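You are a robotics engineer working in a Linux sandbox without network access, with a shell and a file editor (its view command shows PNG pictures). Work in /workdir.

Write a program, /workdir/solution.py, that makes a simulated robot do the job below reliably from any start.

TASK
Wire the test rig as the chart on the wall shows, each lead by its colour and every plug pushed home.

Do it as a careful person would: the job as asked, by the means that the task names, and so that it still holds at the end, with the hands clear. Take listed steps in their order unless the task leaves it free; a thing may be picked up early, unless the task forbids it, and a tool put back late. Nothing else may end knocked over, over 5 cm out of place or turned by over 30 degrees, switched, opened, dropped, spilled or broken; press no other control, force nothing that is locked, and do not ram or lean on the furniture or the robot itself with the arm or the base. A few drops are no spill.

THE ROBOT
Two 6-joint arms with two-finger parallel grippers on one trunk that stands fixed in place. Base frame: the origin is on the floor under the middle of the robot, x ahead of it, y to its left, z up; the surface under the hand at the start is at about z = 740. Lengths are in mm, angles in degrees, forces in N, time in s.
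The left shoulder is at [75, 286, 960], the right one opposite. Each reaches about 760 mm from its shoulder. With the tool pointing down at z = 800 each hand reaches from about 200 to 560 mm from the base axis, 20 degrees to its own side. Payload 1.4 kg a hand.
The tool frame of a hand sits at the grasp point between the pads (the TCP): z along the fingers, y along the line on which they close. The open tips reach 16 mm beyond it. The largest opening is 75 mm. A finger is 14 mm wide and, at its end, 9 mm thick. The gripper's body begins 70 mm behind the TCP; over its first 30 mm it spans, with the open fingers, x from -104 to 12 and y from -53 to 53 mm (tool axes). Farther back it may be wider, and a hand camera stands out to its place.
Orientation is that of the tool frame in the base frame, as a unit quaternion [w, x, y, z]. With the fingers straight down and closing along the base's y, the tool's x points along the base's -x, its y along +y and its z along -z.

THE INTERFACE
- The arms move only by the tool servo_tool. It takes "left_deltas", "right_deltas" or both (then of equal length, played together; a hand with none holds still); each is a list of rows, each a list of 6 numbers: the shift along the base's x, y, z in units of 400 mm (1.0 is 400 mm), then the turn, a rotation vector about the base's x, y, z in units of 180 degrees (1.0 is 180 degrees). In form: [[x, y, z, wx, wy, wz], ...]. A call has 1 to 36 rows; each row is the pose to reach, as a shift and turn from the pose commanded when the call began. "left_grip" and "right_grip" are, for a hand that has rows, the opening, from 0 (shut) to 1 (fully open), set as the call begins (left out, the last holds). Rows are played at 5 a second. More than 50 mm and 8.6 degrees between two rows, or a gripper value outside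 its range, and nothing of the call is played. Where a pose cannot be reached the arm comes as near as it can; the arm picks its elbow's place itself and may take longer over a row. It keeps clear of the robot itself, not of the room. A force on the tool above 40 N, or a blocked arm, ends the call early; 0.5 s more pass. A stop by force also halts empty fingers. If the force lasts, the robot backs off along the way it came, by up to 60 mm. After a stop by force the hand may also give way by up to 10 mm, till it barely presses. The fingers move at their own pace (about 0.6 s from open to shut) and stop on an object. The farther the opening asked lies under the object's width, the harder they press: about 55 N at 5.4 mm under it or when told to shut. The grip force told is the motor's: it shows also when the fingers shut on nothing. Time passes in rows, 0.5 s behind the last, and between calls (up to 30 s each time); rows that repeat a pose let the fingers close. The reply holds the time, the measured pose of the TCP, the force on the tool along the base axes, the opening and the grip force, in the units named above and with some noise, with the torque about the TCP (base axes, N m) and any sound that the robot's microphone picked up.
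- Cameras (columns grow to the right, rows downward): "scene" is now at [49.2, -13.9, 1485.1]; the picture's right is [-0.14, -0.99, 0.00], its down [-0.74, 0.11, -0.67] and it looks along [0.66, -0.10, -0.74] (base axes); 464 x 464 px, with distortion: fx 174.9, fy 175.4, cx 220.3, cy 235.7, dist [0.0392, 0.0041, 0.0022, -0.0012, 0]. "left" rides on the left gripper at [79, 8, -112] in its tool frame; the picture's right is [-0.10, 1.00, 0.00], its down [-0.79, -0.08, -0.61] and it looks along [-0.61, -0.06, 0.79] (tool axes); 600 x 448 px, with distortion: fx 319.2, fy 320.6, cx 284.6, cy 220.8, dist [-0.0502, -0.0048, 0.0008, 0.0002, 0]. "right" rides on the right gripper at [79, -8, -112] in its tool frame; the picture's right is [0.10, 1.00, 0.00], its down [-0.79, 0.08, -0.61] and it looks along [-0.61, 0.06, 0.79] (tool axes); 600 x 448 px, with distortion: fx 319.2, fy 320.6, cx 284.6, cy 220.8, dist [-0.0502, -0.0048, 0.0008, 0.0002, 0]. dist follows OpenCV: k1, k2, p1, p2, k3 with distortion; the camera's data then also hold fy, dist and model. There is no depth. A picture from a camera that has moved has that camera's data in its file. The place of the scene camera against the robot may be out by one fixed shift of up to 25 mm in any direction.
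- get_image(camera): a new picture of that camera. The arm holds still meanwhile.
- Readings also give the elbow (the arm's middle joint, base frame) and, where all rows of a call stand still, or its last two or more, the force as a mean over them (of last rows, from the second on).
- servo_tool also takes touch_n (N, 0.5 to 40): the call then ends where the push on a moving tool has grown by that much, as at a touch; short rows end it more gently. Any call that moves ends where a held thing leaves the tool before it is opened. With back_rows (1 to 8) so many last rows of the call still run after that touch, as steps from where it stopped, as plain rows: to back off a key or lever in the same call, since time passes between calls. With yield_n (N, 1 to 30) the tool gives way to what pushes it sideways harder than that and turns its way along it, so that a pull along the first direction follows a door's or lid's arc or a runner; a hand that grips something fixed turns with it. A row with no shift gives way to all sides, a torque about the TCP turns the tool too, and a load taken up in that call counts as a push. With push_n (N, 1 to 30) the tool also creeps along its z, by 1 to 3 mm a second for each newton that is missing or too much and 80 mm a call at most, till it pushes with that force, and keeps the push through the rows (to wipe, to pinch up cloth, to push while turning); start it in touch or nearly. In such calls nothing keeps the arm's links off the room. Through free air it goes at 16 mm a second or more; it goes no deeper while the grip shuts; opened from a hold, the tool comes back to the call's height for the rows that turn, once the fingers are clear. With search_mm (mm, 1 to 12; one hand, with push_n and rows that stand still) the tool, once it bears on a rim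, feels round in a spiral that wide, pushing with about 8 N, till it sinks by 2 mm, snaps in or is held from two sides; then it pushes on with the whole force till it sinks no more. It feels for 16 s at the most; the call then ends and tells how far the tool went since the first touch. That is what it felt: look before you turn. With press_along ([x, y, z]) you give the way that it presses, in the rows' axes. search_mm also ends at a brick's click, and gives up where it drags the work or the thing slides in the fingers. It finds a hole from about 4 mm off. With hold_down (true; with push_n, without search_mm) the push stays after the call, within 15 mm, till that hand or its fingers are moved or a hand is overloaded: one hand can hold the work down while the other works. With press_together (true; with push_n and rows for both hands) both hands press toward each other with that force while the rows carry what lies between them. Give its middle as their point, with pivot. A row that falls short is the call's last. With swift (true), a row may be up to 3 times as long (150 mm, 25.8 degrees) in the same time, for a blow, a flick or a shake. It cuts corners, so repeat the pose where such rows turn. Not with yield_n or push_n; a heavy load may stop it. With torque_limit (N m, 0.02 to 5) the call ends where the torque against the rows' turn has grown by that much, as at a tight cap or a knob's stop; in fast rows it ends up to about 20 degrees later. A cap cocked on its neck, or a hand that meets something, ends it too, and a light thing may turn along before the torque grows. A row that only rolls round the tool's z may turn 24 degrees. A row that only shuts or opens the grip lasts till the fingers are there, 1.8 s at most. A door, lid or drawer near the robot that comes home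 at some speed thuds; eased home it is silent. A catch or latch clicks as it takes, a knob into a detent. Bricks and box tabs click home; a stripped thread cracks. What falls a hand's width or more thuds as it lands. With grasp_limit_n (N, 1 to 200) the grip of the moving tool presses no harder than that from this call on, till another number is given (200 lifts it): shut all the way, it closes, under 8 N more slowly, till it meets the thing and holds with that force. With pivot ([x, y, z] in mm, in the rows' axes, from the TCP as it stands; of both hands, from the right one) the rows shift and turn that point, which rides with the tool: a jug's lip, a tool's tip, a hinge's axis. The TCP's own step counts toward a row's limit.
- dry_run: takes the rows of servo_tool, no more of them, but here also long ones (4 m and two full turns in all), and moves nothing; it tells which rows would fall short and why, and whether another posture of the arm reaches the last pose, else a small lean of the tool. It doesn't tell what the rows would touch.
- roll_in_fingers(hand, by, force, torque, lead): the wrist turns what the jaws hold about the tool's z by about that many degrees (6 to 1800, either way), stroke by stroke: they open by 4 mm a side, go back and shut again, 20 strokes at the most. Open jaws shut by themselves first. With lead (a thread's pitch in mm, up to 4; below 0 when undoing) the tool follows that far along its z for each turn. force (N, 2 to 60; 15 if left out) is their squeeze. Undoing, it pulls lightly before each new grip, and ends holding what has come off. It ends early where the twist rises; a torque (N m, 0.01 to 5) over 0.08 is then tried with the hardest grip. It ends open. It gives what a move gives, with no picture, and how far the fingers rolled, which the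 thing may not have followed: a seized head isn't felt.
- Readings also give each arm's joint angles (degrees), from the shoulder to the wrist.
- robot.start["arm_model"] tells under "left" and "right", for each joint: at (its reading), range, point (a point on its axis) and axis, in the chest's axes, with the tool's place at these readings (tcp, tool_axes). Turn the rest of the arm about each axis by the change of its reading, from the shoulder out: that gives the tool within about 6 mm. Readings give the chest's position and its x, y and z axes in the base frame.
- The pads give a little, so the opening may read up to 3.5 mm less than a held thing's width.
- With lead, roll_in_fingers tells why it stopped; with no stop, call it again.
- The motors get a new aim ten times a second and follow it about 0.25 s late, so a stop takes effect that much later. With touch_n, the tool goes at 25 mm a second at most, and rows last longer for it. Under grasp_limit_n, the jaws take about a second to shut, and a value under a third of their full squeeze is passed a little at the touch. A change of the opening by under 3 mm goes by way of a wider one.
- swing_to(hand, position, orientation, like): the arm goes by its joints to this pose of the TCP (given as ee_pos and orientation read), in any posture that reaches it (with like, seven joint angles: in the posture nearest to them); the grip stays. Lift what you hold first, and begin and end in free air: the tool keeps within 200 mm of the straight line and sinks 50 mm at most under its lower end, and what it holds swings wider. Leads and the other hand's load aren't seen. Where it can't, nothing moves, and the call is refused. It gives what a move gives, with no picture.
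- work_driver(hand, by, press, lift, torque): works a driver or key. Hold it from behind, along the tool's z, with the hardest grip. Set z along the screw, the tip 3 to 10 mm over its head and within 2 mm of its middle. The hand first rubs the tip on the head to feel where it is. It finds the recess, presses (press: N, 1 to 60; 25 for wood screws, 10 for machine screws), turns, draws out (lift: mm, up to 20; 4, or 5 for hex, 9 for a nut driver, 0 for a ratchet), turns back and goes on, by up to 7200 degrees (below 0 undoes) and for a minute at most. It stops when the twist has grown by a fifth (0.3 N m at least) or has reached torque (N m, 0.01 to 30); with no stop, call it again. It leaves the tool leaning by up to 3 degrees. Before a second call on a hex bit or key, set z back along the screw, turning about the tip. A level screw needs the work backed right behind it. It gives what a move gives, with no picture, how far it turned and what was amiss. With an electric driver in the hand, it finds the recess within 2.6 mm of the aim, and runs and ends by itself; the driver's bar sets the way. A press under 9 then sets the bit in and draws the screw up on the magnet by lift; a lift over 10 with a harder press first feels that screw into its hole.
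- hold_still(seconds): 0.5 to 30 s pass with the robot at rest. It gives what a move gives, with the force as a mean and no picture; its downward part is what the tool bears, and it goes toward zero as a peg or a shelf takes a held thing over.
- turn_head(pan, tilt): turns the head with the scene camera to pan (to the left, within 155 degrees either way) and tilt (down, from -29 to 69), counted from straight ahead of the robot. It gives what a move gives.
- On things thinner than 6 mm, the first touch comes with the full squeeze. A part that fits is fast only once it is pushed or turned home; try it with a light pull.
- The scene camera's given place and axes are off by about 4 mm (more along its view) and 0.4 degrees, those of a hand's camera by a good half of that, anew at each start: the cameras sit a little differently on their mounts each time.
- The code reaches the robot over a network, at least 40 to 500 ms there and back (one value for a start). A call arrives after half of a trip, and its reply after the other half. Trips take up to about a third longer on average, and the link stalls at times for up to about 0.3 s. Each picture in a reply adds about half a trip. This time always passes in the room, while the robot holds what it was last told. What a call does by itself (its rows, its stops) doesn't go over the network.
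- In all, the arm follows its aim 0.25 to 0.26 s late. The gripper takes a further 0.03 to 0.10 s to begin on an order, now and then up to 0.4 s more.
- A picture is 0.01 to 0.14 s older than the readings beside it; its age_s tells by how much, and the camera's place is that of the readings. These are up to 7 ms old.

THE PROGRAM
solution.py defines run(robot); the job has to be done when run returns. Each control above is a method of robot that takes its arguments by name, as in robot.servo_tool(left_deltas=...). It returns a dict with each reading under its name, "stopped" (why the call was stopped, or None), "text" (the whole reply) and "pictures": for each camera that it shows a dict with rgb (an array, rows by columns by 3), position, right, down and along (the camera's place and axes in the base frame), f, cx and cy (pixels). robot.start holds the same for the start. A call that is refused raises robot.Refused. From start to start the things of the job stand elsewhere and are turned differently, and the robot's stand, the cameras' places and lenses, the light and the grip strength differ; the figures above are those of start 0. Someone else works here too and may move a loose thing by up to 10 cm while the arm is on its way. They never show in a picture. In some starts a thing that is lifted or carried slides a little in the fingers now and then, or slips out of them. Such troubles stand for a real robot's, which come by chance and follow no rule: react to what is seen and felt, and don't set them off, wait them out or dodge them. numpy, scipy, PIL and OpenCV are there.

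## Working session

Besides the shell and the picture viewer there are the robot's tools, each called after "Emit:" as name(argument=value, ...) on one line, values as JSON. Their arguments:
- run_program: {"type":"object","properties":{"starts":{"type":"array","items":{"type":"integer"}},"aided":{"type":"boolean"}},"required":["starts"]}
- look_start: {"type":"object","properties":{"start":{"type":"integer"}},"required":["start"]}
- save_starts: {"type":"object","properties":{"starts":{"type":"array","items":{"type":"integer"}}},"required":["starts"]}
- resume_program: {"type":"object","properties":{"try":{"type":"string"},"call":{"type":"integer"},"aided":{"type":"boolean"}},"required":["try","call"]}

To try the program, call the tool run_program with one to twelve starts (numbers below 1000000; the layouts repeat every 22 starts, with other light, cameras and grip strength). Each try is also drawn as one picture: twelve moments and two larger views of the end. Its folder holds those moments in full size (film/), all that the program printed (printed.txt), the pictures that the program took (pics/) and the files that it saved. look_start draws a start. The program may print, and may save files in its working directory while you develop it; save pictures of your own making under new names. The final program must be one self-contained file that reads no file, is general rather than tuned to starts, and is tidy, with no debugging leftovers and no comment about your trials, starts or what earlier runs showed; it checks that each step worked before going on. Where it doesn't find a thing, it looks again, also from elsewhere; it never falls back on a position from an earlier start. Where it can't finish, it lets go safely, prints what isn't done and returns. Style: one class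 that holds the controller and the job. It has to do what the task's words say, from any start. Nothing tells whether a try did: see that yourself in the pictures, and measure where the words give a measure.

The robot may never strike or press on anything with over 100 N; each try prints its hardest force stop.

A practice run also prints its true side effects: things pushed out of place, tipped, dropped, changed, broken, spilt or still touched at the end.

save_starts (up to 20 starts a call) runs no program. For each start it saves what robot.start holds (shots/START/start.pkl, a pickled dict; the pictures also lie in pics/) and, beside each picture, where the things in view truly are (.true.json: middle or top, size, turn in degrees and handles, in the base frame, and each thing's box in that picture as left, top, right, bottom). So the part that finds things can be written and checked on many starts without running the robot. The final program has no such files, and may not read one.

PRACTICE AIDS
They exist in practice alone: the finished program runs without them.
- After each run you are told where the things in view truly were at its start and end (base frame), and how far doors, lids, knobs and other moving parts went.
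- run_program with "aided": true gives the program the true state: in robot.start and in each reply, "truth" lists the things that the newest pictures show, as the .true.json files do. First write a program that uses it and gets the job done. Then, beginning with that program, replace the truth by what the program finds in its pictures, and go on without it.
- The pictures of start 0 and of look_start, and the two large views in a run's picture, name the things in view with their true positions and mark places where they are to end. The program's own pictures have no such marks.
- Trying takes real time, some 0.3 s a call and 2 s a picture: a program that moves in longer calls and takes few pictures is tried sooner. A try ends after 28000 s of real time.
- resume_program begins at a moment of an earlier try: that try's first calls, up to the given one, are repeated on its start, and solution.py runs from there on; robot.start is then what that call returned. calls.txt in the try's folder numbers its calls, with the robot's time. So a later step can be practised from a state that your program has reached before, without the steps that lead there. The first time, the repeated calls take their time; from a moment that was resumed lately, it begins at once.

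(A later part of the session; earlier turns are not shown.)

```bash
cd /workdir && cat dev.py main_dev.py off.py t13.py t3.py tools.py
```

```text
# ---- dev harness
import pickle as _pk, time as _time, traceback as _tb
class Rec:
    def __init__(s,robot): s._r=robot; s.start=robot.start; s.Refused=robot.Refused; s.log=[]; s.n=0; s.pics=0; s.last={}; s.keep('start',{},robot.start)
    def keep(s,n,k,r):
        r=dict(r); r['pictures']={c:dict(p,rgb=cv2.imencode('.png',np.ascontiguousarray(p['rgb']))[1].tobytes()) for c,p in r.get('pictures',{}).items()}
        s.log.append((n,k,r))
    def __getattr__(s,n):
        f=getattr(s._r,n)
        def g(**k):
            r=f(**k); s.n+=1; s.pics+=n=='get_image'; s.keep(n,k,r); s.last=r
            if n=='servo_tool' and ('short' in r['text'] or 'sound' in r['text']): print('   !!',[l for l in r['text'].split('\n') if 'short' in l or 'sound' in l])
            return r
        return g
    def save(s): _pk.dump(s.log,open('rec.pkl','wb'))
def f1(v,n=1): return '['+' '.join(f'{x:.{n}f}' for x in np.ravel(v))+']'
def _note(self,*a): print(f'{getattr(self.robot,"n",0):4d}/{getattr(self.robot,"pics",0)-1:3d}',*a)
def _truth(self,colour,socket):
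    T=[t for t in getattr(self.robot,'last',{}).get('truth',[]) if t['name']==colour+' plug']
    if not T: return ''
    t=min(T,key=lambda t:np.linalg.norm(carry(self.base(),t['centre'])-(-13,socket[1],0)))
    return 'T'+f1(t['centre'],0)+f" {t['yaw']} {t['tilt']}"
def _snap(self):
    return _pk.dumps({k:v for k,v in self.__dict__.items() if k not in('robot','reply','rig_edges','hand_points','snaps')})
def _mark(self,colour,socket):
    self.note('=====',colour,socket[0],'clock',self.reply['clock'],'real',round(_time.time()-_T0))
    open(f'state_{self.robot.n}.pkl','wb').write(_snap(self))
_look=RigWiring.look
def _look2(self,arm):
    if hasattr(self.robot,'keep'): self.__dict__.setdefault('snaps',[]).append((self.robot.pics,_snap(self)))
    return _look(self,arm)
RigWiring.note=_note; RigWiring.truth=_truth; RigWiring.mark=_mark; RigWiring.look=_look2
_T0=_time.time()
def run(robot):
    rec=Rec(robot); w=RigWiring(rec)
    try: w.run()
    except Exception: _tb.print_exc(); print(_tb.format_exc())
    finally: rec.save(); _pk.dump(w.__dict__.get('snaps'),open('snaps.pkl','wb')); print('clock',w.reply['clock'],'calls',rec.n,'pics',rec.pics,'real',round(_time.time()-_T0))
import pickle, numpy as np, cv2, importlib, sys
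np.set_printoptions(precision=2,suppress=True,linewidth=170)
class Fake:
    class Refused(Exception): pass
    def __init__(s,start): s.start=start
def start(n): return pickle.load(open(f'/workdir/shots/{n}/start.pkl','rb'))
def rec(run):
    L=pickle.load(open(f'/workdir/runs/{run}/rec.pkl','rb'))
    for n,k,r in L:
        for p in r.get('pictures',{}).values():
            p['rgb']=cv2.imdecode(np.frombuffer(p['rgb'],np.uint8),1)
    return L
class Replay:
    """answers picture requests from a record, in order"""
    class Refused(Exception): pass
    def __init__(s,run):
        s.L=rec(run); s.start=s.L[0][2]; s.i=0
        s.pics=[i for i,(n,k,r) in enumerate(s.L) if n=='get_image']; s.k=0
    def turn_head(s,**k): pass
    def get_image(s,camera):
        i=s.pics[s.k]; s.k+=1; s.i=i
        assert s.L[i][1]['camera']==camera,(s.L[i][1],camera)
        return s.L[i][2]
    def sync(s,w,k=None):
        if k is not None: s.k=k
        i=s.pics[s.k]; c=s.L[i][1]['camera']
        for j in range(i,-1,-1):
            if 'left_ee_pos' in s.L[j][2]: w.reply=s.L[j][2]; break
        for a in w.arms.values(): w.take_readings(a)
        return w.arms.get(c)
def bgr(view,g=0.7): return np.ascontiguousarray((255*(view.rgb/255)**g).astype(np.uint8)[:,:,::-1])
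def draw(w,view,pts=None,scale=2,flip=True,col=(0,255,255),im=None):
    if im is None: im=cv2.resize(bgr(view),None,fx=scale,fy=scale,interpolation=cv2.INTER_CUBIC)
    if pts is None: pts=w.rig_edges[:,:3]
    for u,v in w.pixels(view,pts):
        if abs(u)<2000 and abs(v)<2000: cv2.circle(im,(int((u+.5)*scale*8),int((v+.5)*scale*8)),6,col,-1,cv2.LINE_AA,3)
    return np.ascontiguousarray(im[::-1,::-1]) if flip else im
def load():
    g={}; exec(open('/workdir/part1.py').read()+open('/workdir/part2.py').read()+open('/workdir/dev.py').read(),g); return g
class Moment:
    """the controller as it was just before picture k of a run"""
    def __init__(s,run,g):
        s.L=pickle.load(open(f'/workdir/runs/{run}/rec.pkl','rb')); s.snaps=dict(pickle.load(open(f'/workdir/runs/{run}/snaps.pkl','rb'))); s.g=g
        s.pics=[i for i,(n,k,r) in enumerate(s.L) if n=='get_image']; s.start=s.L[0][2]
    def reply(s,k):
        r=dict(s.L[s.pics[k]][2]); r['pictures']={c:dict(p,rgb=cv2.imdecode(np.frombuffer(p['rgb'],np.uint8),1)) for c,p in r['pictures'].items()}; return r
    def get_image(s,camera): s.last=s.reply(s.k); return s.last
    def at(s,k):
        if not hasattr(s,'w'): s.w=s.g['RigWiring'](Fake(s.start))
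        w=s.w; w.__dict__.update(pickle.loads(s.snaps[k])); s.k=k; w.robot=SimpleNamespace(get_image=s.get_image,last=s.reply(k))
        a=w.arms[s.L[s.pics[k]][1]['camera']]; return w,a,w.look(a)
from types import SimpleNamespace
from off import *
globals().update(load())
import json,glob,time
R=Replay('009_start0'); w=RigWiring(R); w.state[:4]=(-530,80,-778,0)
w.find_rig_from_head()
class X: pass
def look(k=None):
    a=R.sync(w,k); a.aim=a.q; return a,_look(w,a)
w.note=lambda *a:print(*a)
a,v=look(); w.calibrate_mount(a,v)
a,v=look(); print(w.find_rig_from_hand(a,v))
a,v=look(); leads=w.read_chart(v); print(leads)
rigs={0:(557,-100,1),3:(511,-165,2),5:(498,-168,-3),6:(479,-155,0),9:(560,-56,0),10:(457,-30,-6),13:(453,-98,-5),14:(455,-47,0),16:(466,-87,-8),18:(504,-129,2),20:(447,-58,-5),21:(578,-56,0),8:(521,-179,0)}
for n,(x,y,yaw) in rigs.items():
    w=RigWiring(Fake(start(n))); w.leads=leads; w.state[:4]=difference(inverse(pose((x,y,782.5),(0,0,yaw))),np.eye(4))[[0,1,2,5]]
    for a in w.arms.values(): a.ready=True
    T=json.load(open(glob.glob(f'shots/{n}/pics/*scene*.true.json')[0]))['things']
    print('layout',n)
    for c,(dev,port) in leads.items():
        P=[w.base()@pose(t['centre'],(0,0,t['yaw']+90)) for t in T if t['name']==c+' plug']
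        if len(P)<2: continue
        P=max(P,key=lambda p:p[1,3]*dev[1]); P[2,3]=REST_Z; t=time.time()
        plan=w.plan_insertion(P,dev)
        if plan: s=f'direct {plan[0].hand} {f1(difference(plan[1],tool_pose((0,0,0)))[3:],0)}'
        else:
            try:
                arm,hold,place=w.choose_turn(P,w.resting_places(c,dev),c,dev); s=f'turn {arm.hand} {f1(difference(hold,tool_pose((0,0,0)))[3:],0)} -> {f1(place[:2,3],0)} {heading(place):.0f}'
            except Trouble as e: s=str(e)
        print('  ',c,f1((inverse(w.base())@P)[:2,3],0),round(heading(P)),s,round(time.time()-t,1),'| port ok',[bool(w.plan_insertion(pose((-110,port[1],REST_Z),(0,0,-40*np.sign(port[1]))),port))])
from off import *
from tools import mont
import sys
L=rec(sys.argv[1])
ims=[(r['pictures'][k['camera']]['rgb'][::-1,::-1,::-1] if k['camera']!='scene' else r['pictures'][k['camera']]['rgb'][:448,:,::-1]) for n,k,r in L if n=='get_image']
a,b=(int(sys.argv[2]),int(sys.argv[3])) if len(sys.argv)>2 else (0,99)
print(len(ims))
ims=[np.ascontiguousarray(i) for i in ims]
for j,i in enumerate(ims): cv2.putText(i,str(j),(5,20),0,.7,(0,255,255),2)
cv2.imwrite('tmp/a.png',mont(ims[a:b],3))
import cv2, numpy as np, pickle, json
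def mont(ims, cols, scale=1):
    h=max(i.shape[0] for i in ims); w=max(i.shape[1] for i in ims)
    rows=(len(ims)+cols-1)//cols
    M=np.zeros((rows*h,cols*w,3),np.uint8)
    for k,i in enumerate(ims):
        if i.ndim==2: i=np.dstack([i]*3)
        M[k//cols*h:k//cols*h+i.shape[0],k%cols*w:k%cols*w+i.shape[1]]=i
    if scale!=1: M=cv2.resize(M,None,fx=scale,fy=scale,interpolation=cv2.INTER_CUBIC if scale>1 else cv2.INTER_AREA)
    return M
import glob
def shots(run):
    return [pickle.load(open(f,'rb')) for f in sorted(glob.glob(f'/workdir/runs/{run}/shot_*.pkl'))]
def up(d,flip=True):
    im=d['pictures'][d['cam']]['rgb'][:,:,::-1]
    return np.ascontiguousarray(im[::-1,::-1] if flip and d['cam']!='scene' else im)
from scipy.spatial.transform import Rotation as Rot
class Cam:
    def __init__(s,p):
        s.rgb=p['rgb']; s.p=np.array(p['position'],float)
        R=np.array([p['right'],p['down'],p['along']],float).T
        U,_,V=np.linalg.svd(R); s.R=U@V
        s.K=np.array([[p['f'],0,p['cx']],[0,p['fy'],p['cy']],[0,0,1]]); s.d=np.array(p['dist'],float)
    def proj(s,P,R=None,p=None):
        R=s.R if R is None else R; p=s.p if p is None else p
        c=(np.asarray(P,float)-p)@R
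        z=np.maximum(c[...,2],1e-3); x=c[...,0]/z; y=c[...,1]/z
        r2=np.minimum(x*x+y*y,4); k1,k2,p1,p2,k3=s.d
        g=1+k1*r2+k2*r2*r2
        return np.stack([s.K[0,0]*(x*g+2*p1*x*y+p2*(r2+2*x*x))+s.K[0,2],s.K[1,1]*(y*g+p1*(r2+2*y*y)+2*p2*x*y)+s.K[1,2]],-1)
    def ray(s,uv):
        uv=np.asarray(uv,float).reshape(-1,1,2)
        n=cv2.undistortPoints(uv,s.K,s.d).reshape(-1,2)
        return np.c_[n,np.ones(len(n))]@s.R.T
    def hit(s,uv,axis,val):
        r=s.ray(uv); return s.p+r*((val-s.p[axis])/r[:,axis])[:,None]
    def warp(s,P):
        uv=s.proj(P).astype(np.float32)
        return cv2.remap(s.rgb,uv[...,0],uv[...,1],cv2.INTER_CUBIC)
def cam(d): return Cam(d['pictures'][d['cam']])
def gam(a,g=0.55): return (255*(np.asarray(a)/255.)**g).astype(np.uint8)
def quat(q): return Rot.from_quat([q[1],q[2],q[3],q[0]]).as_matrix()
def mount(h):
    s=1 if h=='left' else -1
    d=pickle.load(open('/workdir/shots/0/start.pkl','rb')); c=Cam(d['pictures'][h])
    R=quat(d[h+'_orientation']); return R.T@c.R, R.T@(c.p-np.array(d[h+'_ee_pos']))
MOUNT={h:mount(h) for h in('left','right')}
def grip_mask(c,h,w,grow=5):
    R,p=MOUNT[h]; m=np.zeros(c.rgb.shape[:2],np.uint8)
    parts=[[(x,y,z) for x in(-100,12) for y in(-40,40) for z in(-100,-70)]]
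    for s in(1,-1):
        a=[(6,0,14),(6,2.5,14),(-6,0,14),(-6,2.5,14),(6,1,-10),(6,7,-10),(-28,1,-10),(-28,7,-10)]
        b=a[4:]+[(8,2.5,-70),(8,22,-70),(8,21,-52),(-90,3,-50),(-90,21,-50),(-90,22,-70),(-90,3,-70)]
        parts+=[[(x,s*(y+w/2),z) for x,y,z in q] for q in(a,b)]
    for q in parts:
        uv=c.proj(np.array(q,float),R,p)
        cv2.fillConvexPoly(m,cv2.convexHull(np.round(uv).astype(np.int32)),1)
    return cv2.dilate(m,np.ones((2*grow+1,)*2,np.uint8))>0 if grow else m>0
```

```bash
cd /workdir && cat > mk.sh <<'E'
#!/bin/bash
cd /workdir && cat part1.py part2.py dev.py main_dev.py > solution.py && python -c "import ast;ast.parse(open('solution.py').read())" && echo built
E
chmod +x mk.sh && ./mk.sh
```

```text
built
```

Emit:
run_program(starts=[0,1,4], aided=true)

```text
start 0: the program ran to its end; ended at 1851 s after 1122 calls; force stops 0; side effects: none; picture: runs/020_start0/film.png
truly, at the start (base frame, mm): red lead middle [342.0, 127.0, 743.0]; red plug middle [334.0, 302.0, 746.0], turned 2.0 degrees; red plug middle [350.0, -47.0, 746.0], turned -178.0 degrees; yellow lead middle [383.0, 130.0, 743.0]; yellow plug middle [369.0, 306.0, 746.0], turned 5.0 degrees; yellow plug middle [397.0, -46.0, 746.0], turned -175.0 degrees; blue lead middle [479.0, 110.0, 743.0]; blue plug middle [479.0, 286.0, 746.0], turned 0.0 degrees; blue plug middle [478.0, -67.0, 746.0], turned 180.0 degrees; green lead middle [313.0, -274.0, 743.0]; green plug middle [295.0, -98.0, 746.0], turned 6.0 degrees; green plug middle [330.0, -450.0, 746.0], turned -174.0 degrees; white lead middle [394.0, -335.0, 743.0]; white plug middle [411.0, -161.0, 746.0], turned -6.0 degrees; white plug middle [377.0, -509.0, 746.0], turned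 174.0 degrees; purple lead middle [457.0, -314.0, 743.0]
truly, at the end (base frame, mm): red lead middle [433.0, 124.0, 759.0]; red plug middle [467.0, 232.0, 747.0], turned -140.0 degrees; red plug middle [544.0, 20.0, 782.0], turned -91.0 degrees; yellow lead middle [477.0, 65.0, 771.0]; yellow plug middle [545.0, 190.0, 782.0], turned -90.0 degrees; yellow plug middle [545.0, -60.0, 782.0], turned -91.0 degrees; blue lead middle [455.0, 47.0, 761.0]; blue plug middle [545.0, 108.0, 782.0], turned -90.0 degrees; blue plug middle [545.0, -20.0, 782.0], turned -90.0 degrees; green lead middle [459.0, -224.0, 764.0]; green plug middle [545.0, -140.0, 783.0], turned -90.0 degrees; green plug middle [545.0, -308.0, 782.0], turned -90.0 degrees; white lead middle [394.0, -335.0, 743.0]; white plug middle [411.0, -161.0, 746.0], turned -5.0 degrees; white plug middle [376.0, -509.0, 746.0], turned 175.0 degrees; purple lead middle [479.0, -347.0, 768.0]
5.9 -51.8 -34.2] 86 0.73 0.52
1092/373   at 14 [-145.9 -51.8 -34.2] 86 None miss [2.6 -7.3 21.7]
white plug for USB: the white plug was lost from view
1098/375   gap SPEAKER [(np.float64(1.2), 0.91), (np.float64(1.3), 0.91), (np.float64(2.4), 0.78), (np.float64(6.8), 0.61), (np.float64(8.9), 0.57)] cover 1.0 
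1100/376   gap SERVO [(np.float64(-0.0), 0.87), (np.float64(0.1), 0.79), (np.float64(3.9), 0.63), (np.float64(6.1), 0.64), (np.float64(11.4), 0.48)] cover 0.96 T[545 -308 782] -90.0 89
1102/377   gap D [(np.float64(-0.4), 0.87), (np.float64(-0.4), 0.87), (np.float64(0.5), 0.78), (np.float64(5.2), 0.36), (np.float64(11.3), 0.46)] cover 0.93 T[545 -140 783] -90.0 88
1102/377   gap SOUND [(np.float64(1.1), 0.72), (np.float64(1.4), 0.59), (np.float64(2.7), 0.52), (np.float64(6.4), 0.52), (np.float64(10.0), 0.35)] cover 0.98 
1105/378   gap POWER [(np.float64(2.3), 0.57), (np.float64(2.9), 0.6), (np.float64(3.3), 0.64), (np.float64(4.4), 0.52), (np.float64(9.3), 0.45)] cover 0.97 T[542 21 782] -92.0 89
1105/378   gap B [(np.float64(-0.2), 0.91), (np.float64(-0.1), 0.85), (np.float64(2.2), 0.42), (np.float64(6.4), 0.51), (np.float64(11.5), 0.48)] cover 0.97 T[545 -60 782] -91.0 89
1105/378   gap A [(np.float64(1.2), 0.93), (np.float64(1.3), 0.93), (np.float64(1.8), 0.82), (np.float64(6.8), 0.69), (np.float64(10.3), 0.61)] cover 0.97 T[545 -20 782] -90.0 91
1107/379   gap SONAR [(np.float64(0.2), 0.73), (np.float64(0.3), 0.72), (np.float64(3.4), 0.57), (np.float64(6.8), 0.6), (np.float64(10.4), 0.54)] cover 0.91 T[545 108 782] -90.0 89
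1109/380   gap JOYSTICK [(np.float64(0.8), 0.9), (np.float64(0.9), 0.9), (np.float64(1.0), 0.91), (np.float64(3.6), 0.55), (np.float64(9.5), 0.46)] cover 0.99 T[545 190 782] -90.0 90
1109/380 ===== red POWER clock 1823.2 real 2477
1111/381   gap POWER [(np.float64(1.9), 0.51), (np.float64(2.4), 0.52), (np.float64(3.6), 0.5), (np.float64(4.2), 0.46), (np.float64(10.1), 0.43)] cover 0.97 T[542 21 782] -92.0 89
1115/382   width 10.7 55.0
1116/382   push [10.0 0.0 0.0] [9.1 3.1 -0.0] T[543 21 782] -92.0 89
1117/382   push [27.0 0.0 0.0] [9.5 -0.7 -0.2] T[544 20 782] -91.0 89
1121/383   gap POWER [(np.float64(-0.2), 0.53), (np.float64(1.3), 0.51), (np.float64(1.7), 0.53), (np.float64(6.0), 0.45), (np.float64(9.9), 0.38)] cover 0.99 T[544 20 782] -91.0 89
Not done: the red plug is not home in BATTERY
Not done: the white plug is not home in CAMERA
Not done: the white plug is not home in USB
clock 1851.2 calls 1122 pics 384 real 2513

start 1: the program ran to its end; ended at 1650 s after 904 calls; force stops 1, the hardest at 40 N; side effects: none; picture: runs/020_start1/film.png
truly, at the start (base frame, mm): red lead middle [233.0, 205.0, 743.0]; red plug middle [233.0, 380.0, 746.0], turned 0.0 degrees; red plug middle [233.0, 30.0, 746.0], turned -180.0 degrees; yellow lead middle [335.0, 202.0, 743.0]; yellow plug middle [316.0, 377.0, 746.0], turned 6.0 degrees; yellow plug middle [355.0, 26.0, 746.0], turned -174.0 degrees; blue lead middle [426.0, 195.0, 743.0]; blue plug middle [452.0, 370.0, 746.0], turned -8.0 degrees; blue plug middle [401.0, 21.0, 746.0], turned 172.0 degrees; green lead middle [293.0, -207.0, 743.0]; green plug middle [298.0, -31.0, 746.0], turned -2.0 degrees; green plug middle [288.0, -384.0, 746.0], turned 178.0 degrees; white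 lead middle [352.0, -243.0, 743.0]; white plug middle [364.0, -69.0, 746.0], turned -4.0 degrees; white plug middle [340.0, -417.0, 746.0], turned 176.0 degrees; purple lead middle [439.0, -228.0, 743.0]
truly, at the end (base frame, mm): red lead middle [425.0, 244.0, 770.0]; red plug middle [493.0, 372.0, 781.0], turned -89.0 degrees; red plug middle [494.0, 120.0, 782.0], turned -89.0 degrees; yellow lead middle [432.0, 160.0, 771.0]; yellow plug middle [495.0, 290.0, 782.0], turned -90.0 degrees; yellow plug middle [495.0, 40.0, 781.0], turned -90.0 degrees; blue lead middle [406.0, 146.0, 760.0]; blue plug middle [495.0, 208.0, 782.0], turned -90.0 degrees; blue plug middle [495.0, 80.0, 782.0], turned -90.0 degrees; green lead middle [438.0, -130.0, 781.0]; green plug middle [495.0, -40.0, 782.0], turned -91.0 degrees; green plug middle [495.0, -208.0, 782.0], turned -90.0 degrees; white lead middle [384.0, -159.0, 752.0]; white plug middle [494.0, -80.0, 782.0], turned -90.0 degrees; white plug middle [425.0, -287.0, 750.0], turned -125.0 degrees; purple lead middle [434.0, -247.0, 757.0]
0 782] -90.0 90
 879/218   gap D [(np.float64(0.3), 0.9), (np.float64(0.4), 0.91), (np.float64(0.5), 0.9), (np.float64(7.9), 0.51), (np.float64(11.7), 0.52)] cover 0.94 T[495 -40 782] -91.0 90
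 882/219   gap B [(np.float64(0.5), 0.72), (np.float64(1.3), 0.76), (np.float64(4.0), 0.51), (np.float64(8.6), 0.46), (np.float64(10.9), 0.45)] cover 0.97 T[495 40 781] -90.0 92
 882/219   gap POWER [(np.float64(0.7), 0.53), (np.float64(1.6), 0.59), (np.float64(1.7), 0.6), (np.float64(4.9), 0.38), (np.float64(11.9), 0.46)] cover 0.97 T[494 120 782] -89.0 88
 882/219   gap A [(np.float64(0.4), 0.91), (np.float64(0.5), 0.93), (np.float64(2.6), 0.64), (np.float64(6.1), 0.67), (np.float64(11.7), 0.58)] cover 0.98 T[495 80 782] -90.0 90
 884/220   gap SONAR [(np.float64(0.9), 0.63), (np.float64(1.0), 0.73), (np.float64(2.9), 0.43), (np.float64(8.0), 0.59), (np.float64(10.3), 0.47)] cover 1.0 T[495 208 782] -90.0 90
 886/221   gap BATTERY [(np.float64(1.9), 0.85), (np.float64(2.1), 0.87), (np.float64(2.2), 0.87), (np.float64(5.9), 0.59), (np.float64(10.5), 0.5)] cover 1.0 T[493 372 781] -89.0 93
 886/221   gap JOYSTICK [(np.float64(1.5), 0.9), (np.float64(1.7), 0.91), (np.float64(1.8), 0.9), (np.float64(3.9), 0.6), (np.float64(8.7), 0.55)] cover 1.0 T[495 290 782] -90.0 91
 886/221 ===== red BATTERY clock 1611.6 real 2288
 888/222   gap BATTERY [(np.float64(2.2), 0.89), (np.float64(2.3), 0.87), (np.float64(3.1), 0.76), (np.float64(5.9), 0.67), (np.float64(8.3), 0.54)] cover 1.0 T[493 372 781] -89.0 93
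 892/223   width 11.3 51.4
 893/223   push [10.0 0.0 0.0] [7.3 -2.5 -1.2] T[493 371 781] -88.0 93
While pushing: the arm was stopped: stopped in row 10 (left hand): the force on the tool passed its limit at 40 N (the readings are from after the stop); the commanded pose is now the measured one
 898/224   gap BATTERY [(np.float64(1.9), 0.87), (np.float64(2.0), 0.87), (np.float64(2.1), 0.85), (np.float64(5.5), 0.64), (np.float64(8.6), 0.61)] cover 1.0 T[493 372 781] -89.0 93
 898/224 ===== purple SPEAKER clock 1633.3 real 2314
 901/225   gap SPEAKER [(np.float64(1.8), 0.89), (np.float64(2.0), 0.89), (np.float64(3.7), 0.59), (np.float64(4.6), 0.59), (np.float64(10.7), 0.52)] cover 1.0 
 901/225 ===== purple SOUND clock 1641.2 real 2321
 903/226   gap SOUND [(np.float64(1.9), 0.74), (np.float64(2.0), 0.72), (np.float64(3.7), 0.57), (np.float64(4.0), 0.5), (np.float64(8.7), 0.54)] cover 0.99 
Not done: the white plug is not home in CAMERA
clock 1649.9 calls 904 pics 227 real 2329

start 4: the program ran to its end; ended at 1770 s after 980 calls; force stops 1, the hardest at 40 N; side effects: none; picture: runs/020_start4/film.png
truly, at the start (base frame, mm): red lead middle [295.0, 68.0, 743.0]; red plug middle [267.0, 241.0, 746.0], turned 9.0 degrees; red plug middle [323.0, -104.0, 746.0], turned -171.0 degrees; yellow lead middle [357.0, 83.0, 743.0]; yellow plug middle [354.0, 260.0, 746.0], turned 1.0 degrees; yellow plug middle [360.0, -93.0, 746.0], turned -179.0 degrees; blue lead middle [414.0, 93.0, 743.0]; blue plug middle [425.0, 269.0, 746.0], turned -4.0 degrees; blue plug middle [403.0, -83.0, 746.0], turned 176.0 degrees; green lead middle [277.0, -340.0, 743.0]; green plug middle [248.0, -166.0, 746.0], turned 9.0 degrees; green plug middle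 [306.0, -514.0, 746.0], turned -171.0 degrees; white lead middle [352.0, -343.0, 743.0]; white plug middle [343.0, -169.0, 746.0], turned 3.0 degrees; white plug middle [361.0, -517.0, 746.0], turned -177.0 degrees; purple lead middle [445.0, -332.0, 743.0]
truly, at the end (base frame, mm): red lead middle [425.0, 96.0, 771.0]; red plug middle [493.0, 222.0, 783.0], turned -90.0 degrees; red plug middle [494.0, -30.0, 782.0], turned -90.0 degrees; yellow lead middle [433.0, 10.0, 771.0]; yellow plug middle [495.0, 140.0, 782.0], turned -90.0 degrees; yellow plug middle [496.0, -110.0, 782.0], turned -90.0 degrees; blue lead middle [406.0, -6.0, 759.0]; blue plug middle [495.0, 58.0, 782.0], turned -90.0 degrees; blue plug middle [495.0, -71.0, 782.0], turned -87.0 degrees; green lead middle [340.0, -301.0, 753.0]; green plug middle [223.0, -177.0, 746.0], turned 30.0 degrees; green plug middle [495.0, -358.0, 782.0], turned -90.0 degrees; white lead middle [417.0, -337.0, 762.0]; white plug middle [493.0, -230.0, 781.0], turned -90.0 degrees; white plug middle [494.0, -440.0, 782.0], turned -90.0 degrees; purple lead middle [431.0, -397.0, 765.0]
02   at 14 [-282.8 -24.5 -31.3] 116 0.79 miss [-1.0 3.2 17.1]
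 956/303   at 0 [-281.7 -23.7 -31.0] 116 0.86 miss [1.3 11.5 13.1]
 958/304   at 12 [-282.2 -24.1 -30.1] 116 0.83 miss [2.1 2.6 14.5]
 960/305   at 0 [-281.3 -23.5 -30.4] 116 0.83 miss [2.9 5.7 5.7]
 962/306   at 12 [-285.3 -25.6 -30.2] 116 0.54 miss [2.4 -0.3 16.2]
 964/307   at 0 [-285.8 -25.9 -30.2] 117 0.74 miss [3.1 2.6 4.8]
green plug for D: the fingers did not get around the green plug
 968/308   gap CAMERA [(np.float64(1.5), 0.73), (np.float64(1.6), 0.73), (np.float64(2.0), 0.62), (np.float64(4.2), 0.42), (np.float64(9.9), 0.34)] cover 1.0 T[494 -440 782] -90.0 91
 968/308   gap SPEAKER [(np.float64(1.7), 0.91), (np.float64(1.8), 0.89), (np.float64(3.5), 0.65), (np.float64(4.8), 0.63), (np.float64(8.9), 0.63)] cover 1.0 
 970/309   gap SERVO [(np.float64(1.5), 0.6), (np.float64(1.7), 0.67), (np.float64(4.6), 0.52), (np.float64(4.8), 0.53), (np.float64(10.2), 0.57)] cover 0.98 T[495 -358 782] -90.0 91
 972/310   gap SOUND [(np.float64(0.8), 0.72), (np.float64(0.9), 0.72), (np.float64(2.8), 0.52), (np.float64(4.0), 0.37), (np.float64(10.1), 0.26)] cover 0.98 
 972/310   gap USB [(np.float64(1.3), 0.75), (np.float64(1.7), 0.84), (np.float64(2.1), 0.73), (np.float64(6.0), 0.62), (np.float64(9.6), 0.59)] cover 0.93 T[493 -230 781] -90.0 92
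 975/311   gap A [(np.float64(1.7), 0.84), (np.float64(1.8), 0.82), (np.float64(1.9), 0.79), (np.float64(8.2), 0.51), (np.float64(10.5), 0.42)] cover 0.96 T[495 -71 782] -87.0 91
 975/311   gap B [(np.float64(0.2), 0.67), (np.float64(0.3), 0.67), (np.float64(2.9), 0.55), (np.float64(8.1), 0.45), (np.float64(10.7), 0.45)] cover 0.96 T[496 -110 782] -90.0 90
 975/311   gap POWER [(np.float64(1.4), 0.67), (np.float64(1.5), 0.67), (np.float64(3.8), 0.35), (np.float64(4.3), 0.39), (np.float64(10.3), 0.35)] cover 0.98 T[494 -30 782] -90.0 91
 977/312   gap SONAR [(np.float64(1.5), 0.73), (np.float64(1.6), 0.73), (np.float64(1.7), 0.76), (np.float64(7.6), 0.53), (np.float64(10.1), 0.45)] cover 1.0 T[495 58 782] -90.0 90
 979/313   gap JOYSTICK [(np.float64(0.6), 0.76), (np.float64(0.7), 0.82), (np.float64(2.5), 0.46), (np.float64(8.8), 0.55), (np.float64(11.1), 0.48)] cover 1.0 T[495 140 782] -90.0 90
 979/313   gap BATTERY [(np.float64(0.6), 0.78), (np.float64(0.7), 0.78), (np.float64(2.1), 0.67), (np.float64(5.7), 0.41), (np.float64(8.9), 0.48)] cover 1.0 T[493 222 783] -90.0 87
Not done: the green plug is not home in D
clock 1770.1 calls 980 pics 314 real 2384
```

```bash
cd /workdir && sed -i 's/np.float64(\([-0-9.]*\))/\1/g; s/np.float32(\([-0-9.]*\))/\1/g' runs/020_start*/printed.txt && wc runs/020_start*/printed.txt && head -c 14000 runs/020_start1/printed.txt
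```

```text
   788   8647  47439 runs/020_start0/printed.txt
   720   8116  44553 runs/020_start1/printed.txt
   698   7636  42123 runs/020_start4/printed.txt
  2206  24399 134115 total
  10/  3 chart ['red', 'blue', 'yellow', None, 'green', 'white', 'purple'] ['red', 'yellow', 'blue', 'green', 'white', 'purple']
  31/ 13 base [-502.2 -1.2 -780.2 -0.3] {'red': [('[-274 29]', -91, 1.09), ('[-275 382]', 88, 1.07)], 'yellow': [('[-151 27]', -85, 1.12), ('[-191 377]', 99, 1.11)], 'green': [('[-209 -30]', 88, 1.16), ('[-219 -383]', -93, 1.13)], 'blue': [('[-105 22]', -99, 1.13), ('[-55 369]', 83, 1.11)], 'purple': [('[-56 -405]', -86, 1.11), ('[-76 -54]', 93, 1.08)], 'white': [('[-142 -69]', 86, 1.13), ('[-167 -419]', -96, 1.12)]}
  31/ 13 ===== blue SONAR clock 66.8 real 89
  33/ 14 seen blue [-55 369] [('[-55 369]', 82, 1.13)]
  33/ 14 taking blue left [0 -45 0]
  35/ 15   hover [-55.6 370.0 -35.7] 81 1.02 0.92
  37/ 16   at 14 [-55.7 370.3 -34.6] 82 0.9 miss [0.6 0.7 13.1]
  39/ 17   at 0 [-55.8 370.2 -34.1] 82 0.87 miss [0.6 1.1 -0.1]
  40/ 17   width 15.3 51.5
  42/ 18   rig 0.8 184 [2.1 -0.3 -0.3 0.1 -0.1 -0.1]
  42/ 18   held 0.91 [0.1 0.0 0.3 -0.0 0.3 0.0]
  44/ 19   rig 0.9 179 [0.5 2.0 0.3 0.1 0.1 0.3]
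  44/ 19   held 0.91 [0.1 0.0 -0.0 -0.0 0.2 0.0]
  44/ 19   before [-5.5 -2.2 -0.6]
  45/ 19   touch [1.7 -1.0 -0.5] T[484 208 780] -88.0 91
  46/ 19   push [3.0 0.5 0.2] [2.6 -0.7 0.0] T[485 208 781] -88.0 92
  47/ 19   push [10.0 0.5 0.2] [5.9 -0.4 0.2] T[489 208 781] -88.0 93
  48/ 19   push [22.0 0.0 0.0] [13.7 -1.7 2.7] T[495 208 782] -90.0 90
  52/ 20   gap SONAR [(0.6, 0.72), (0.7, 0.7), (3.8, 0.61), (7.7, 0.6), (11.2, 0.55)] cover 1.0 T[495 208 782] -90.0 90
  52/ 20 ===== blue A clock 110.6 real 149
  54/ 21 seen blue [-105 22] [('[-102 3]', -61, 1.12)]
  54/ 21 taking blue left [0 -45 0]
  56/ 22   hover [-103.5 2.6 -34.9] -60 1.1 0.94
  58/ 23   at 14 [-103.3 2.8 -34.5] -60 0.87 miss [-0.9 1.6 13.4]
  60/ 24   at 0 [-104.0 2.1 -33.5] -60 0.9 miss [-3.0 -0.7 -0.8]
  61/ 24   width 15.6 50.7
  63/ 25   rig 0.85 186 [-0.2 -0.8 0.4 -0.1 -0.1 -0.1]
  63/ 25   held 1.0 [0.3 0.0 1.5 0.0 -0.7 0.0]
  65/ 26   rig 0.81 158 [1.1 1.9 0.2 -0.0 -0.0 0.3]
  65/ 26   held 0.91 [0.2 0.0 -0.1 -0.0 0.4 0.0]
  65/ 26   before [-4.0 -2.5 0.4]
  66/ 26   touch [-0.0 0.1 -1.5] T[484 80 779] -92.0 91
  67/ 26   push [3.0 -0.1 0.8] [1.7 1.1 0.1] T[485 80 781] -91.0 93
  68/ 26   push [10.0 0.0 0.8] [4.7 2.8 0.1] T[489 80 781] -91.0 93
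  69/ 26   push [22.0 0.0 0.0] [11.3 -2.3 3.1] T[496 80 782] -90.0 90
  73/ 27   gap A [(0.0, 0.94), (0.1, 0.92), (3.3, 0.55), (6.2, 0.69), (11.2, 0.49)] cover 0.98 T[495 80 782] -90.0 90
  73/ 27 ===== yellow JOYSTICK clock 150.6 real 208
  75/ 28 seen yellow [-191 377] [('[-191 376]', 97, 1.13)]
  75/ 28 taking yellow left [0 -45 0]
  77/ 29   hover [-194.5 378.0 -34.9] 95 1.02 0.75
  79/ 30   at 14 [-194.2 377.7 -33.9] 96 0.88 miss [-0.1 1.4 11.8]
  81/ 31   at 0 [-194.1 377.3 -33.7] 96 0.94 miss [0.3 1.5 0.1]
  82/ 31   width 15.9 51.0
  84/ 32   rig 0.8 111 [0.5 -0.2 -0.0 0.4 -0.0 -0.3]
  84/ 32   held 0.73 [0.1 0.0 0.8 -0.0 -0.1 0.0]
  86/ 33   rig 0.77 96 [0.3 -0.1 0.5 0.0 -0.1 -0.0]
  86/ 33   held 0.73 [-0.1 -0.0 -0.0 0.0 0.5 -0.0]
  86/ 33   before [-4.1 0.4 0.2]
  87/ 33   touch [0.9 0.2 -0.9] T[483 290 780] -88.0 91
  88/ 33   push [3.0 -0.1 0.4] [2.3 -0.4 1.1] T[485 290 781] -88.0 92
  89/ 33   push [10.0 0.0 0.4] [4.0 -0.2 0.6] T[487 290 781] -88.0 92
  90/ 33   push [8.0 0.0 0.0] [6.3 -0.4 0.9] T[489 290 781] -89.0 92
  93/ 34   rig 0.78 98 [0.2 0.9 0.1 0.1 -0.0 0.1]
  93/ 34   held 0.73 [-0.3 -0.0 0.1 0.0 -0.6 -0.0]
  93/ 34   before [-4.8 -0.4 2.5]
  94/ 34   touch [2.5 -0.7 1.0] T[485 290 782] -89.0 90
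  95/ 34   push [3.0 0.3 -0.5] [2.4 0.7 1.0] T[485 290 782] -89.0 90
  96/ 34   push [3.0 -0.0 -1.0] [2.7 0.2 1.1] T[486 290 782] -89.0 91
  97/ 34   push [10.0 0.0 0.0] [3.1 -0.3 0.7] T[487 290 782] -89.0 91
  98/ 34   push [8.0 0.0 0.0] [4.4 -0.7 1.0] T[487 290 782] -89.0 91
 101/ 35   rig 0.76 94 [-0.0 1.2 -0.1 0.0 0.0 0.2]
 101/ 35   held 0.71 [-0.2 -0.0 0.2 0.0 -0.6 -0.0]
 101/ 35   before [-4.2 0.9 2.2]
 102/ 35   touch [0.0 2.3 -0.7] T[483 292 780] -89.0 89
 103/ 35   push [3.0 -0.4 0.3] [-0.1 0.9 -0.7] T[483 292 780] -89.0 89
 104/ 35   push [10.0 0.0 0.3] [-0.7 1.7 -1.2] T[483 292 780] -89.0 90
 105/ 35   push [8.0 0.0 0.0] [-0.1 1.1 -0.7] T[483 292 780] -89.0 89
 108/ 36   rig 0.72 88 [0.0 -1.5 0.1 0.0 -0.0 -0.3]
 108/ 36   held 0.73 [-0.3 -0.0 -0.5 -0.0 -2.3 0.0]
 108/ 36   before [-4.3 2.1 2.9]
 109/ 36   touch [0.4 -0.0 -0.1] T[484 290 780] -90.0 89
 110/ 36   push [3.0 -0.7 0.1] [0.3 -0.6 0.1] T[484 290 780] -90.0 89
 111/ 36   push [10.0 0.0 0.1] [4.6 -0.8 1.0] T[489 290 781] -90.0 92
 112/ 36   push [22.0 0.0 0.0] [12.3 -0.3 2.8] T[495 290 781] -90.0 92
 116/ 37   gap JOYSTICK [(1.5, 0.47), (1.9, 0.65), (2.4, 0.47), (5.3, 0.35), (9.1, 0.53)] cover 1.0 T[495 290 781] -90.0 92
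 116/ 37 ===== yellow B clock 231.6 real 330
 118/ 38 seen yellow [-151 27] [('[-152 33]', -76, 1.11)]
 118/ 38 taking yellow left [0 -45 0]
 120/ 39   hover [-152.9 31.0 -34.9] -77 1.09 0.85
 122/ 40   at 14 [-152.4 29.9 -33.2] -76 0.93 miss [-0.6 0.2 11.1]
 124/ 41   at 0 [-154.0 30.1 -32.7] -77 0.82 miss [1.3 1.7 -0.5]
 125/ 41   width 15.5 50.8
 127/ 42   rig 0.83 161 [-0.4 -0.6 0.8 -0.3 -0.0 0.0]
 127/ 42   held 0.95 [-0.1 -0.0 0.8 0.0 -1.6 -0.0]
 129/ 43   rig 0.83 151 [1.4 1.6 0.2 0.0 -0.1 0.2]
 129/ 43   held 0.95 [0.2 0.0 -0.0 -0.0 0.1 0.0]
 129/ 43   before [-5.9 -2.2 1.0]
 130/ 43   touch [4.1 -0.8 1.1] T[484 40 782] -90.0 91
 131/ 43   push [3.0 0.4 -0.6] [4.8 0.8 0.7] T[485 40 782] -90.0 91
 132/ 43   push [10.0 0.4 0.0] [6.2 2.4 0.3] T[487 40 782] -90.0 91
 133/ 43   push [22.0 0.0 0.0] [13.5 -2.8 1.5] T[495 40 781] -89.0 92
 137/ 44   gap B [(1.2, 0.73), (1.3, 0.84), (3.5, 0.63), (6.4, 0.61), (10.6, 0.55)] cover 0.98 T[495 40 781] -89.0 92
 137/ 44 ===== red BATTERY clock 273.1 real 383
 139/ 45 seen red [-275 382] [('[-275 380]', 89, 1.06)]
 139/ 45 taking red left [0 -45 0]
 141/ 46   hover [-277.9 385.6 -36.3] 87 1.01 0.7
 143/ 47   at 14 [-277.0 385.0 -34.0] 89 0.7 miss [-0.4 2.9 10.7]
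 145/ 48   at 0 [-277.4 385.0 -33.5] 90 0.79 miss [-0.6 0.0 0.8]
 146/ 48   width 10.9 50.9
 148/ 49   rig 0.53 41 [-1.7 1.3 -0.4 -0.1 0.2 0.3]
 148/ 49   held 0.88 [-0.1 -0.0 0.5 -0.0 -3.4 0.0]
 150/ 50   rig 0.5 34 [-0.2 -0.7 -0.2 -0.1 0.1 -0.0]
 150/ 50   held 0.72 [-0.3 0.0 2.2 0.0 9.8 0.0]
 150/ 50   before [-6.7 1.5 -2.7]
 151/ 50   touch [1.2 0.8 -2.1] T[480 371 775] -87.0 100
 152/ 50   push [3.0 -0.4 1.0] [6.4 -1.3 3.2] T[485 371 780] -87.0 101
 153/ 50   push [3.0 0.3 -0.6] [6.5 -0.7 3.2] T[485 372 780] -87.0 101
 154/ 50   push [3.0 0.6 -2.2] [6.4 1.3 1.1] T[485 372 778] -87.0 100
 155/ 50   push [3.0 -0.0 -2.8] [6.7 -0.6 1.1] T[485 372 778] -87.0 100
 156/ 50   push [3.0 0.3 -3.3] [7.2 0.2 1.0] T[486 372 778] -87.0 100
 157/ 50   push [10.0 0.3 0.0] [6.9 -2.1 0.8] T[486 372 778] -87.0 100
 158/ 50   push [22.0 0.0 0.0] [10.4 0.7 1.6] T[489 372 778] -87.0 100
 162/ 51   gap BATTERY [(1.9, 0.7), (2.1, 0.72), (2.3, 0.72), (7.6, 0.63), (9.2, 0.55)] cover 1.0 T[489 372 778] -88.0 100
 166/ 52   width 11.4 51.4
 167/ 52   push [10.0 0.0 0.0] [7.5 -1.6 -0.5] T[489 372 778] -88.0 100
While pushing: the arm was stopped: stopped in row 11 (left hand): the arm was blocked; the commanded pose is now the measured one
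 172/ 53   gap BATTERY [(-0.6, 0.52), (1.4, 0.52), (2.0, 0.54), (6.6, 0.43), (9.2, 0.48)] cover 0.98 T[493 372 781] -89.0 94
 172/ 53 ===== red POWER clock 348.2 real 501
 174/ 54 seen red [-232 91] [('[-244 137]', -120, 1.03)]
 174/ 54 taking red left [0 -45 0]
 176/ 55   hover [-245.7 132.6 -33.7] -122 1.01 0.67
 178/ 56   at 14 [-245.7 133.0 -32.4] -121 0.77 miss [0.6 7.7 17.4]
 180/ 57   at 0 [-246.3 131.6 -32.0] -120 0.82 miss [-0.9 5.8 4.9]
 182/ 58   at 12 [-246.3 131.4 -32.5] -121 0.68 miss [-1.2 7.4 16.5]
 184/ 59   at 0 [-247.1 130.7 -32.4] -120 0.85 miss [-0.9 5.2 3.4]
 186/ 60   at 12 [-247.0 130.7 -32.4] -120 0.74 miss [0.0 6.8 15.8]
 188/ 61   at 0 [-247.3 129.9 -32.6] -120 0.9 miss [-0.7 5.3 4.4]
red plug for POWER: the fingers did not get around the red plug
 190/ 61 ===== red POWER clock 381.6 real 544
 192/ 62 seen red [-244 137] [('[-244 135]', -119, 1.15)]
 192/ 62 taking red left [0 -45 0]
 194/ 63   hover [-247.1 129.1 -35.3] -120 1.03 0.76
 196/ 64   at 14 [-247.9 128.8 -33.4] -120 0.83 miss [-0.9 3.5 14.7]
 198/ 65   at 0 [-247.9 128.4 -32.9] -120 0.9 miss [-0.4 3.0 2.4]
 199/ 65   width 11.3 51.2
 202/ 66   rig 0.9 157 [1.0 -0.9 0.9 -0.1 -0.2 0.0]
 202/ 66   held 0.89 [-0.4 -0.0 0.6 -0.0 -0.6 0.0]
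 204/ 67   rig 0.87 130 [1.1 1.8 0.1 0.0 -0.0 0.2]
 204/ 67   held 0.88 [-0.3 -0.0 0.4 -0.0 -1.2 0.0]
 204/ 67   before [-2.6 -2.4 6.9]
 205/ 67   touch [5.5 -2.2 4.4] T[484 118 785] -89.0 91
 206/ 67   push [3.0 1.1 -2.2] [6.8 1.8 1.1] T[486 121 782] -89.0 91
 207/ 67   push [3.0 0.2 -2.7] [6.4 -0.0 0.6] T[485 120 782] -89.0 91
 208/ 67   push [10.0 0.2 0.0] [7.9 1.3 0.1] T[487 120 782] -89.0 91
 209/ 67   push [22.0 0.0 0.0] [14.1 -2.3 3.2] T[494 120 783] -89.0 88
 213/ 68   gap POWER [(0.3, 0.61), (1.6, 0.59), (1.7, 0.54), (5.1, 0.37), (11.2, 0.41)] cover 0.99 T[494 120 782] -89.0 88
 213/ 68 ===== purple SPEAKER clock 434.8 real 626
 216/ 69 seen purple [-56 -405] [('[-57 -403]', -87, 1.1), ('[-76 -53]', 92, 1.04)]
 216/ 69 taking purple right [0 -45 0]
 218/ 70   hover [-57.2 -404.2 -37.7] -88 1.03 0.83
 220/ 71   at 14 [-57.7 -404.7 -36.9] -88 0.79 miss [-0.7 1.5 12.8]
 222/ 72   at 0 [-58.2 -405.7 -36.6] -88 0.76 miss [0.0 2.0 -0.7]
 223/ 72   width 11.1 50.2
 225/ 73   rig 0.82 107 [-0.9 -2.6 0.7 -0.4 -0.1 -0.2]
 225/ 73   held 0.81 [0.3 -0.0 -0.3 -0.0 0.9 -0.0]
 227/ 74   rig 0.81 95 [-0.1 1.2 -0.0 0.0 0.0 0.2]
 227/ 74   held 0.82 [0.2 0.0 0.0 0.0 -0.4 -0.0]
 227/ 74   before [-4.8 -1.7 0.0]
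 228/ 74   touch [2.4 0.3 -0.2] 
 229/ 74   push [3.0 -0.2 0.1] [2.4 0.2 -0.2] 
 230/ 74   push [10.0 0.0 0.1] [6.7 1.2 2.0] 
 231/ 74   push [22.0 0.0 0.0] [14.1 -0.1 2.7] 
 235/ 75   gap SPEAKER [(1.8, 0.91), (1.9, 0.93), (3.5, 0.63), (5.6, 0.61), (9.3, 0.59)] cover 1.0 
 235/ 75 ===== purple SOUND clock 481.9 real 683
 237/ 76 seen purple [-76 -53] [('[-85 -93]', 72, 1.16)]
 237/ 76 taking purple right [0 -45 0]
 239/ 77   hover [-85.6 -91.1 -36.5] 72 1.05 0.91
 241/ 78   at 14 [-87.2 -91.0 -35.1] 72 0.96 miss [-1.9 1.7 11.1]
 243/ 79   at 0 [-87.1 -90.9 -35.0] 72 0.98 miss [0.0 -1.5 0.8]
 244/ 79   width 11.2 51.0
 246/ 80   rig 0.79 174 [-0.7 1.1 0.3 0.2 -0.1 -0.1]
 246/ 80   held 0.82 [0.2 0.0 -0.5 -0.0 0.6 -0.0]
 248/ 81   rig 0.73 140 [0.9 -1.6 -0.2 -0.0 -0.1 -0.3]
 248/ 81   held 1.0 [0.2 0.0 0.1 0.0 -0.8 -0.0]
 248/ 81   before [-6.3 1.5 2.1]
 249/ 81   touch [3.1 -0.4 0.1] 
 250/ 81   push [3.0 0.2 -0.0] [2.7 -1.2 0.1] 
 251/ 81   push [10.0 0.2 0.0] [7.8 -2.3 0.2] 
 252/ 81   push [22.0 0.0 0.0] [13.7 0.7 3.0] 
 256/ 82   gap SOUND [(1.6, 0.72), (1.7, 0.72), (3.6, 0.54), (5.4, 0.43), (8.9, 0.52)] cover 0.98 
 256/ 82 ===== white CAMERA clock 524.8 real 733
 258/ 83 seen white [-167 -419] [('[-167 -418]', -94, 1.11), ('[-142 -65]', 85, 0.9)]
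 258/ 83 taking white right [0 -45 0]
 260/ 84   hover [-167.7 -425.1 -33.7] -91 0.96 0.62
 262/ 85   at 14 [-167.5 -425.7 -35.7] -92 0.7 miss [-0.4 0.1 15.5]
 264/ 86   at 0 [-168.2 -423.8 -34.8] -92 0.8 miss [2.5 1.3 -0.4]
 265/ 86   width 15.3 51.5
 267/ 87   rig 0.81 122 [-0.1 0.4 -0.1 -0.1 0.0 0.1]
 267/ 87   held 0.86 [-0.2 -0.0 -0.1 0.0 -0.6 -0.0]
 269/ 88   rig 0.79 104 [-0.0 -1.6 0.1 -0.0 -0.1 -0.3]
 269/ 88   held 0.71 [-0.0 -0.0 -0.0 0.0 0.3 -0.0]
 269/ 88   before [-5.0 1.6 1.2]
 270/ 88   touch [4.2 -1.2 1.6] T[484 -291 784] -91.0 91
 271/ 88   push [3.0 0.6 -0.8] [4.5 1.2 1.8] T[485 -291 784] -91.0 91
 272/ 88   push [3.0 -0.0 -1.7] [4.3 -0.2 1.5] T[485 -291 784] -91.0 91
 273/ 88   push [3.0 0.1 -2.4] [5.4 0.3 0.6] T[485 -291 783] -91.0 91
 274/ 88   push [10.0 0.1 0.0] [5.9 -1.1 -1.2] T[487 -290 782] -91.0 91
 275/ 88   push [8.0 0.0 0.0] [6.9 -0.3 -0.3] T[487 -290 782] -90.0 91
 278/ 89   rig 0.83 106 [0.1 0.2 0.1 -0.0 -0.1 0.0]
 278/ 89   held 0.77 [-0.2 -0.0 -0.1 0.0 0.5 -0.0]
 278/ 89   before [-4.9 -1.6 1.4]
 279/ 89   touch [4.1 1.0 1.4] T[485 -290 784] -91.0 91
 280/ 89   push [3.0 -0.5 -0.7] [4.3 -1.4 1.4] T[485 -291 784] -90.0 91
 281/ 89   push [3.0 0.2 -1.4] [4.4 0.0 1.1] T[485 -291 784] -90.0 91
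 282/ 89   push [10.0 0.2 0.0] [4.2 -1.6 0.0] T[486 -291 783] -90.0 91
 283/ 89   push [8.0 0.0 0.0] [6.4 -0.9 -0.5] T[487 -290 782] -90.0 91
 286/ 90   rig 0.84 108 [0.0 1.2 -0.3 -0.0 0.0 0.2]
 286/ 90   held 0.82 [-0.3 -0.0 -0.0 0.0 0.6 -0.0]
 286/ 90   before [-4.8 -1.2 1.1]
 287/ 90   touch [2.3 0.9 -0.9] T[483 -289 782] -90.0 91
 288/ 90   push [3.0 0.3 0.5] [3.4 0.4 -0.6] T[484 -289 782] -90.0 91
 289/ 90   push [3.0 0.9 0.7] [3.0 1.7 -0.6] T[484 -289 782] -90.0 91
 290/ 90   push [10.0 0.9 0.7] [3.6 -0.0 -1.0] T[485 -289 782] -90.0 91
 291/ 90   push [8.0 0.0 0.0] [4.6 -0.2 -0.4] T[485 -289 782] -90.0 91
 294/ 91   rig 0.82 107 [-0.0 -1.6 0.2 -0.0 0.0 -0.3]
 294/ 91   held 0.73 [0.0 -0.0 0.0 0.0 0.1 -0.0]
 294/ 91   before [-5.6 0.2 1.8]
 295/ 91   touch [3.9 -2.4 2.7] T[485 -292 785] -90.0 92
 296/ 91   push [3.0 0.4 -1.4] [3.9 -0.3 1.8] T[485 -292 784] -90.0 91
 297/ 91   push [3.0 -0.1 -2.2] [3.8 -1.8 -0.4] T[484 -292 782] -90.0 91
 298/ 91   push [10.0 0.0 0.0] [3.2 -1.7 -0.7] T[485 -292 783] -90.0 91
 299/ 91   push [8.0 0.0 0.0] [4.0 -1.2 -0.2] T[485 -292 782] -91.0 91
 302/ 92   rig 0.81 103 [0.2 0.5 -0.1 -0.0 -0.0 0.1]
 302/ 92   held 0.73 [-0.0 -0.0 -0.0 0.0 -0.1 -0.0]
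 302/ 92   before [-4.3 -2.2 3.6]
 303/ 92   touch [3.5 0.8 3.8] T[484 -291 786] -90.0 91
 304/ 92   push [3.0 -0.4 -1.1] [3.6 -1.1 3.7] T[485 -291 786] -90.0 91
 305/ 92   push [3.0 0.2 -2.2] [3.6 -0.9 3.4] T[485 -291 786] -90.0 91
 306/ 92   push [3.0 0.6 -3.2] [2.7 1.7 0.7] T[483 -289 783] -90.0 91
 307/ 92   push [3.0 -0.2 -2.8] [3.7 -0.5 1.2] T[484 -290 783] -90.0 91
 308/ 92   push [10.0 0.0 0.0] [3.2 -0.6 1.3] T[485 -290 784] -90.0 91
 309/ 92   push [8.0 0.0 0.0] [1.4 -0.7 -1.3] T[482 -290 781] -90.0 90
 312/ 93   rig 0.92 119 [-0.1 1.0 0.0 0.0 0.0 0.1]
 312/ 93   held 0.74 [-0.5 0.0 -0.5 0.0 -1.9 -0.0]
 312/ 
```

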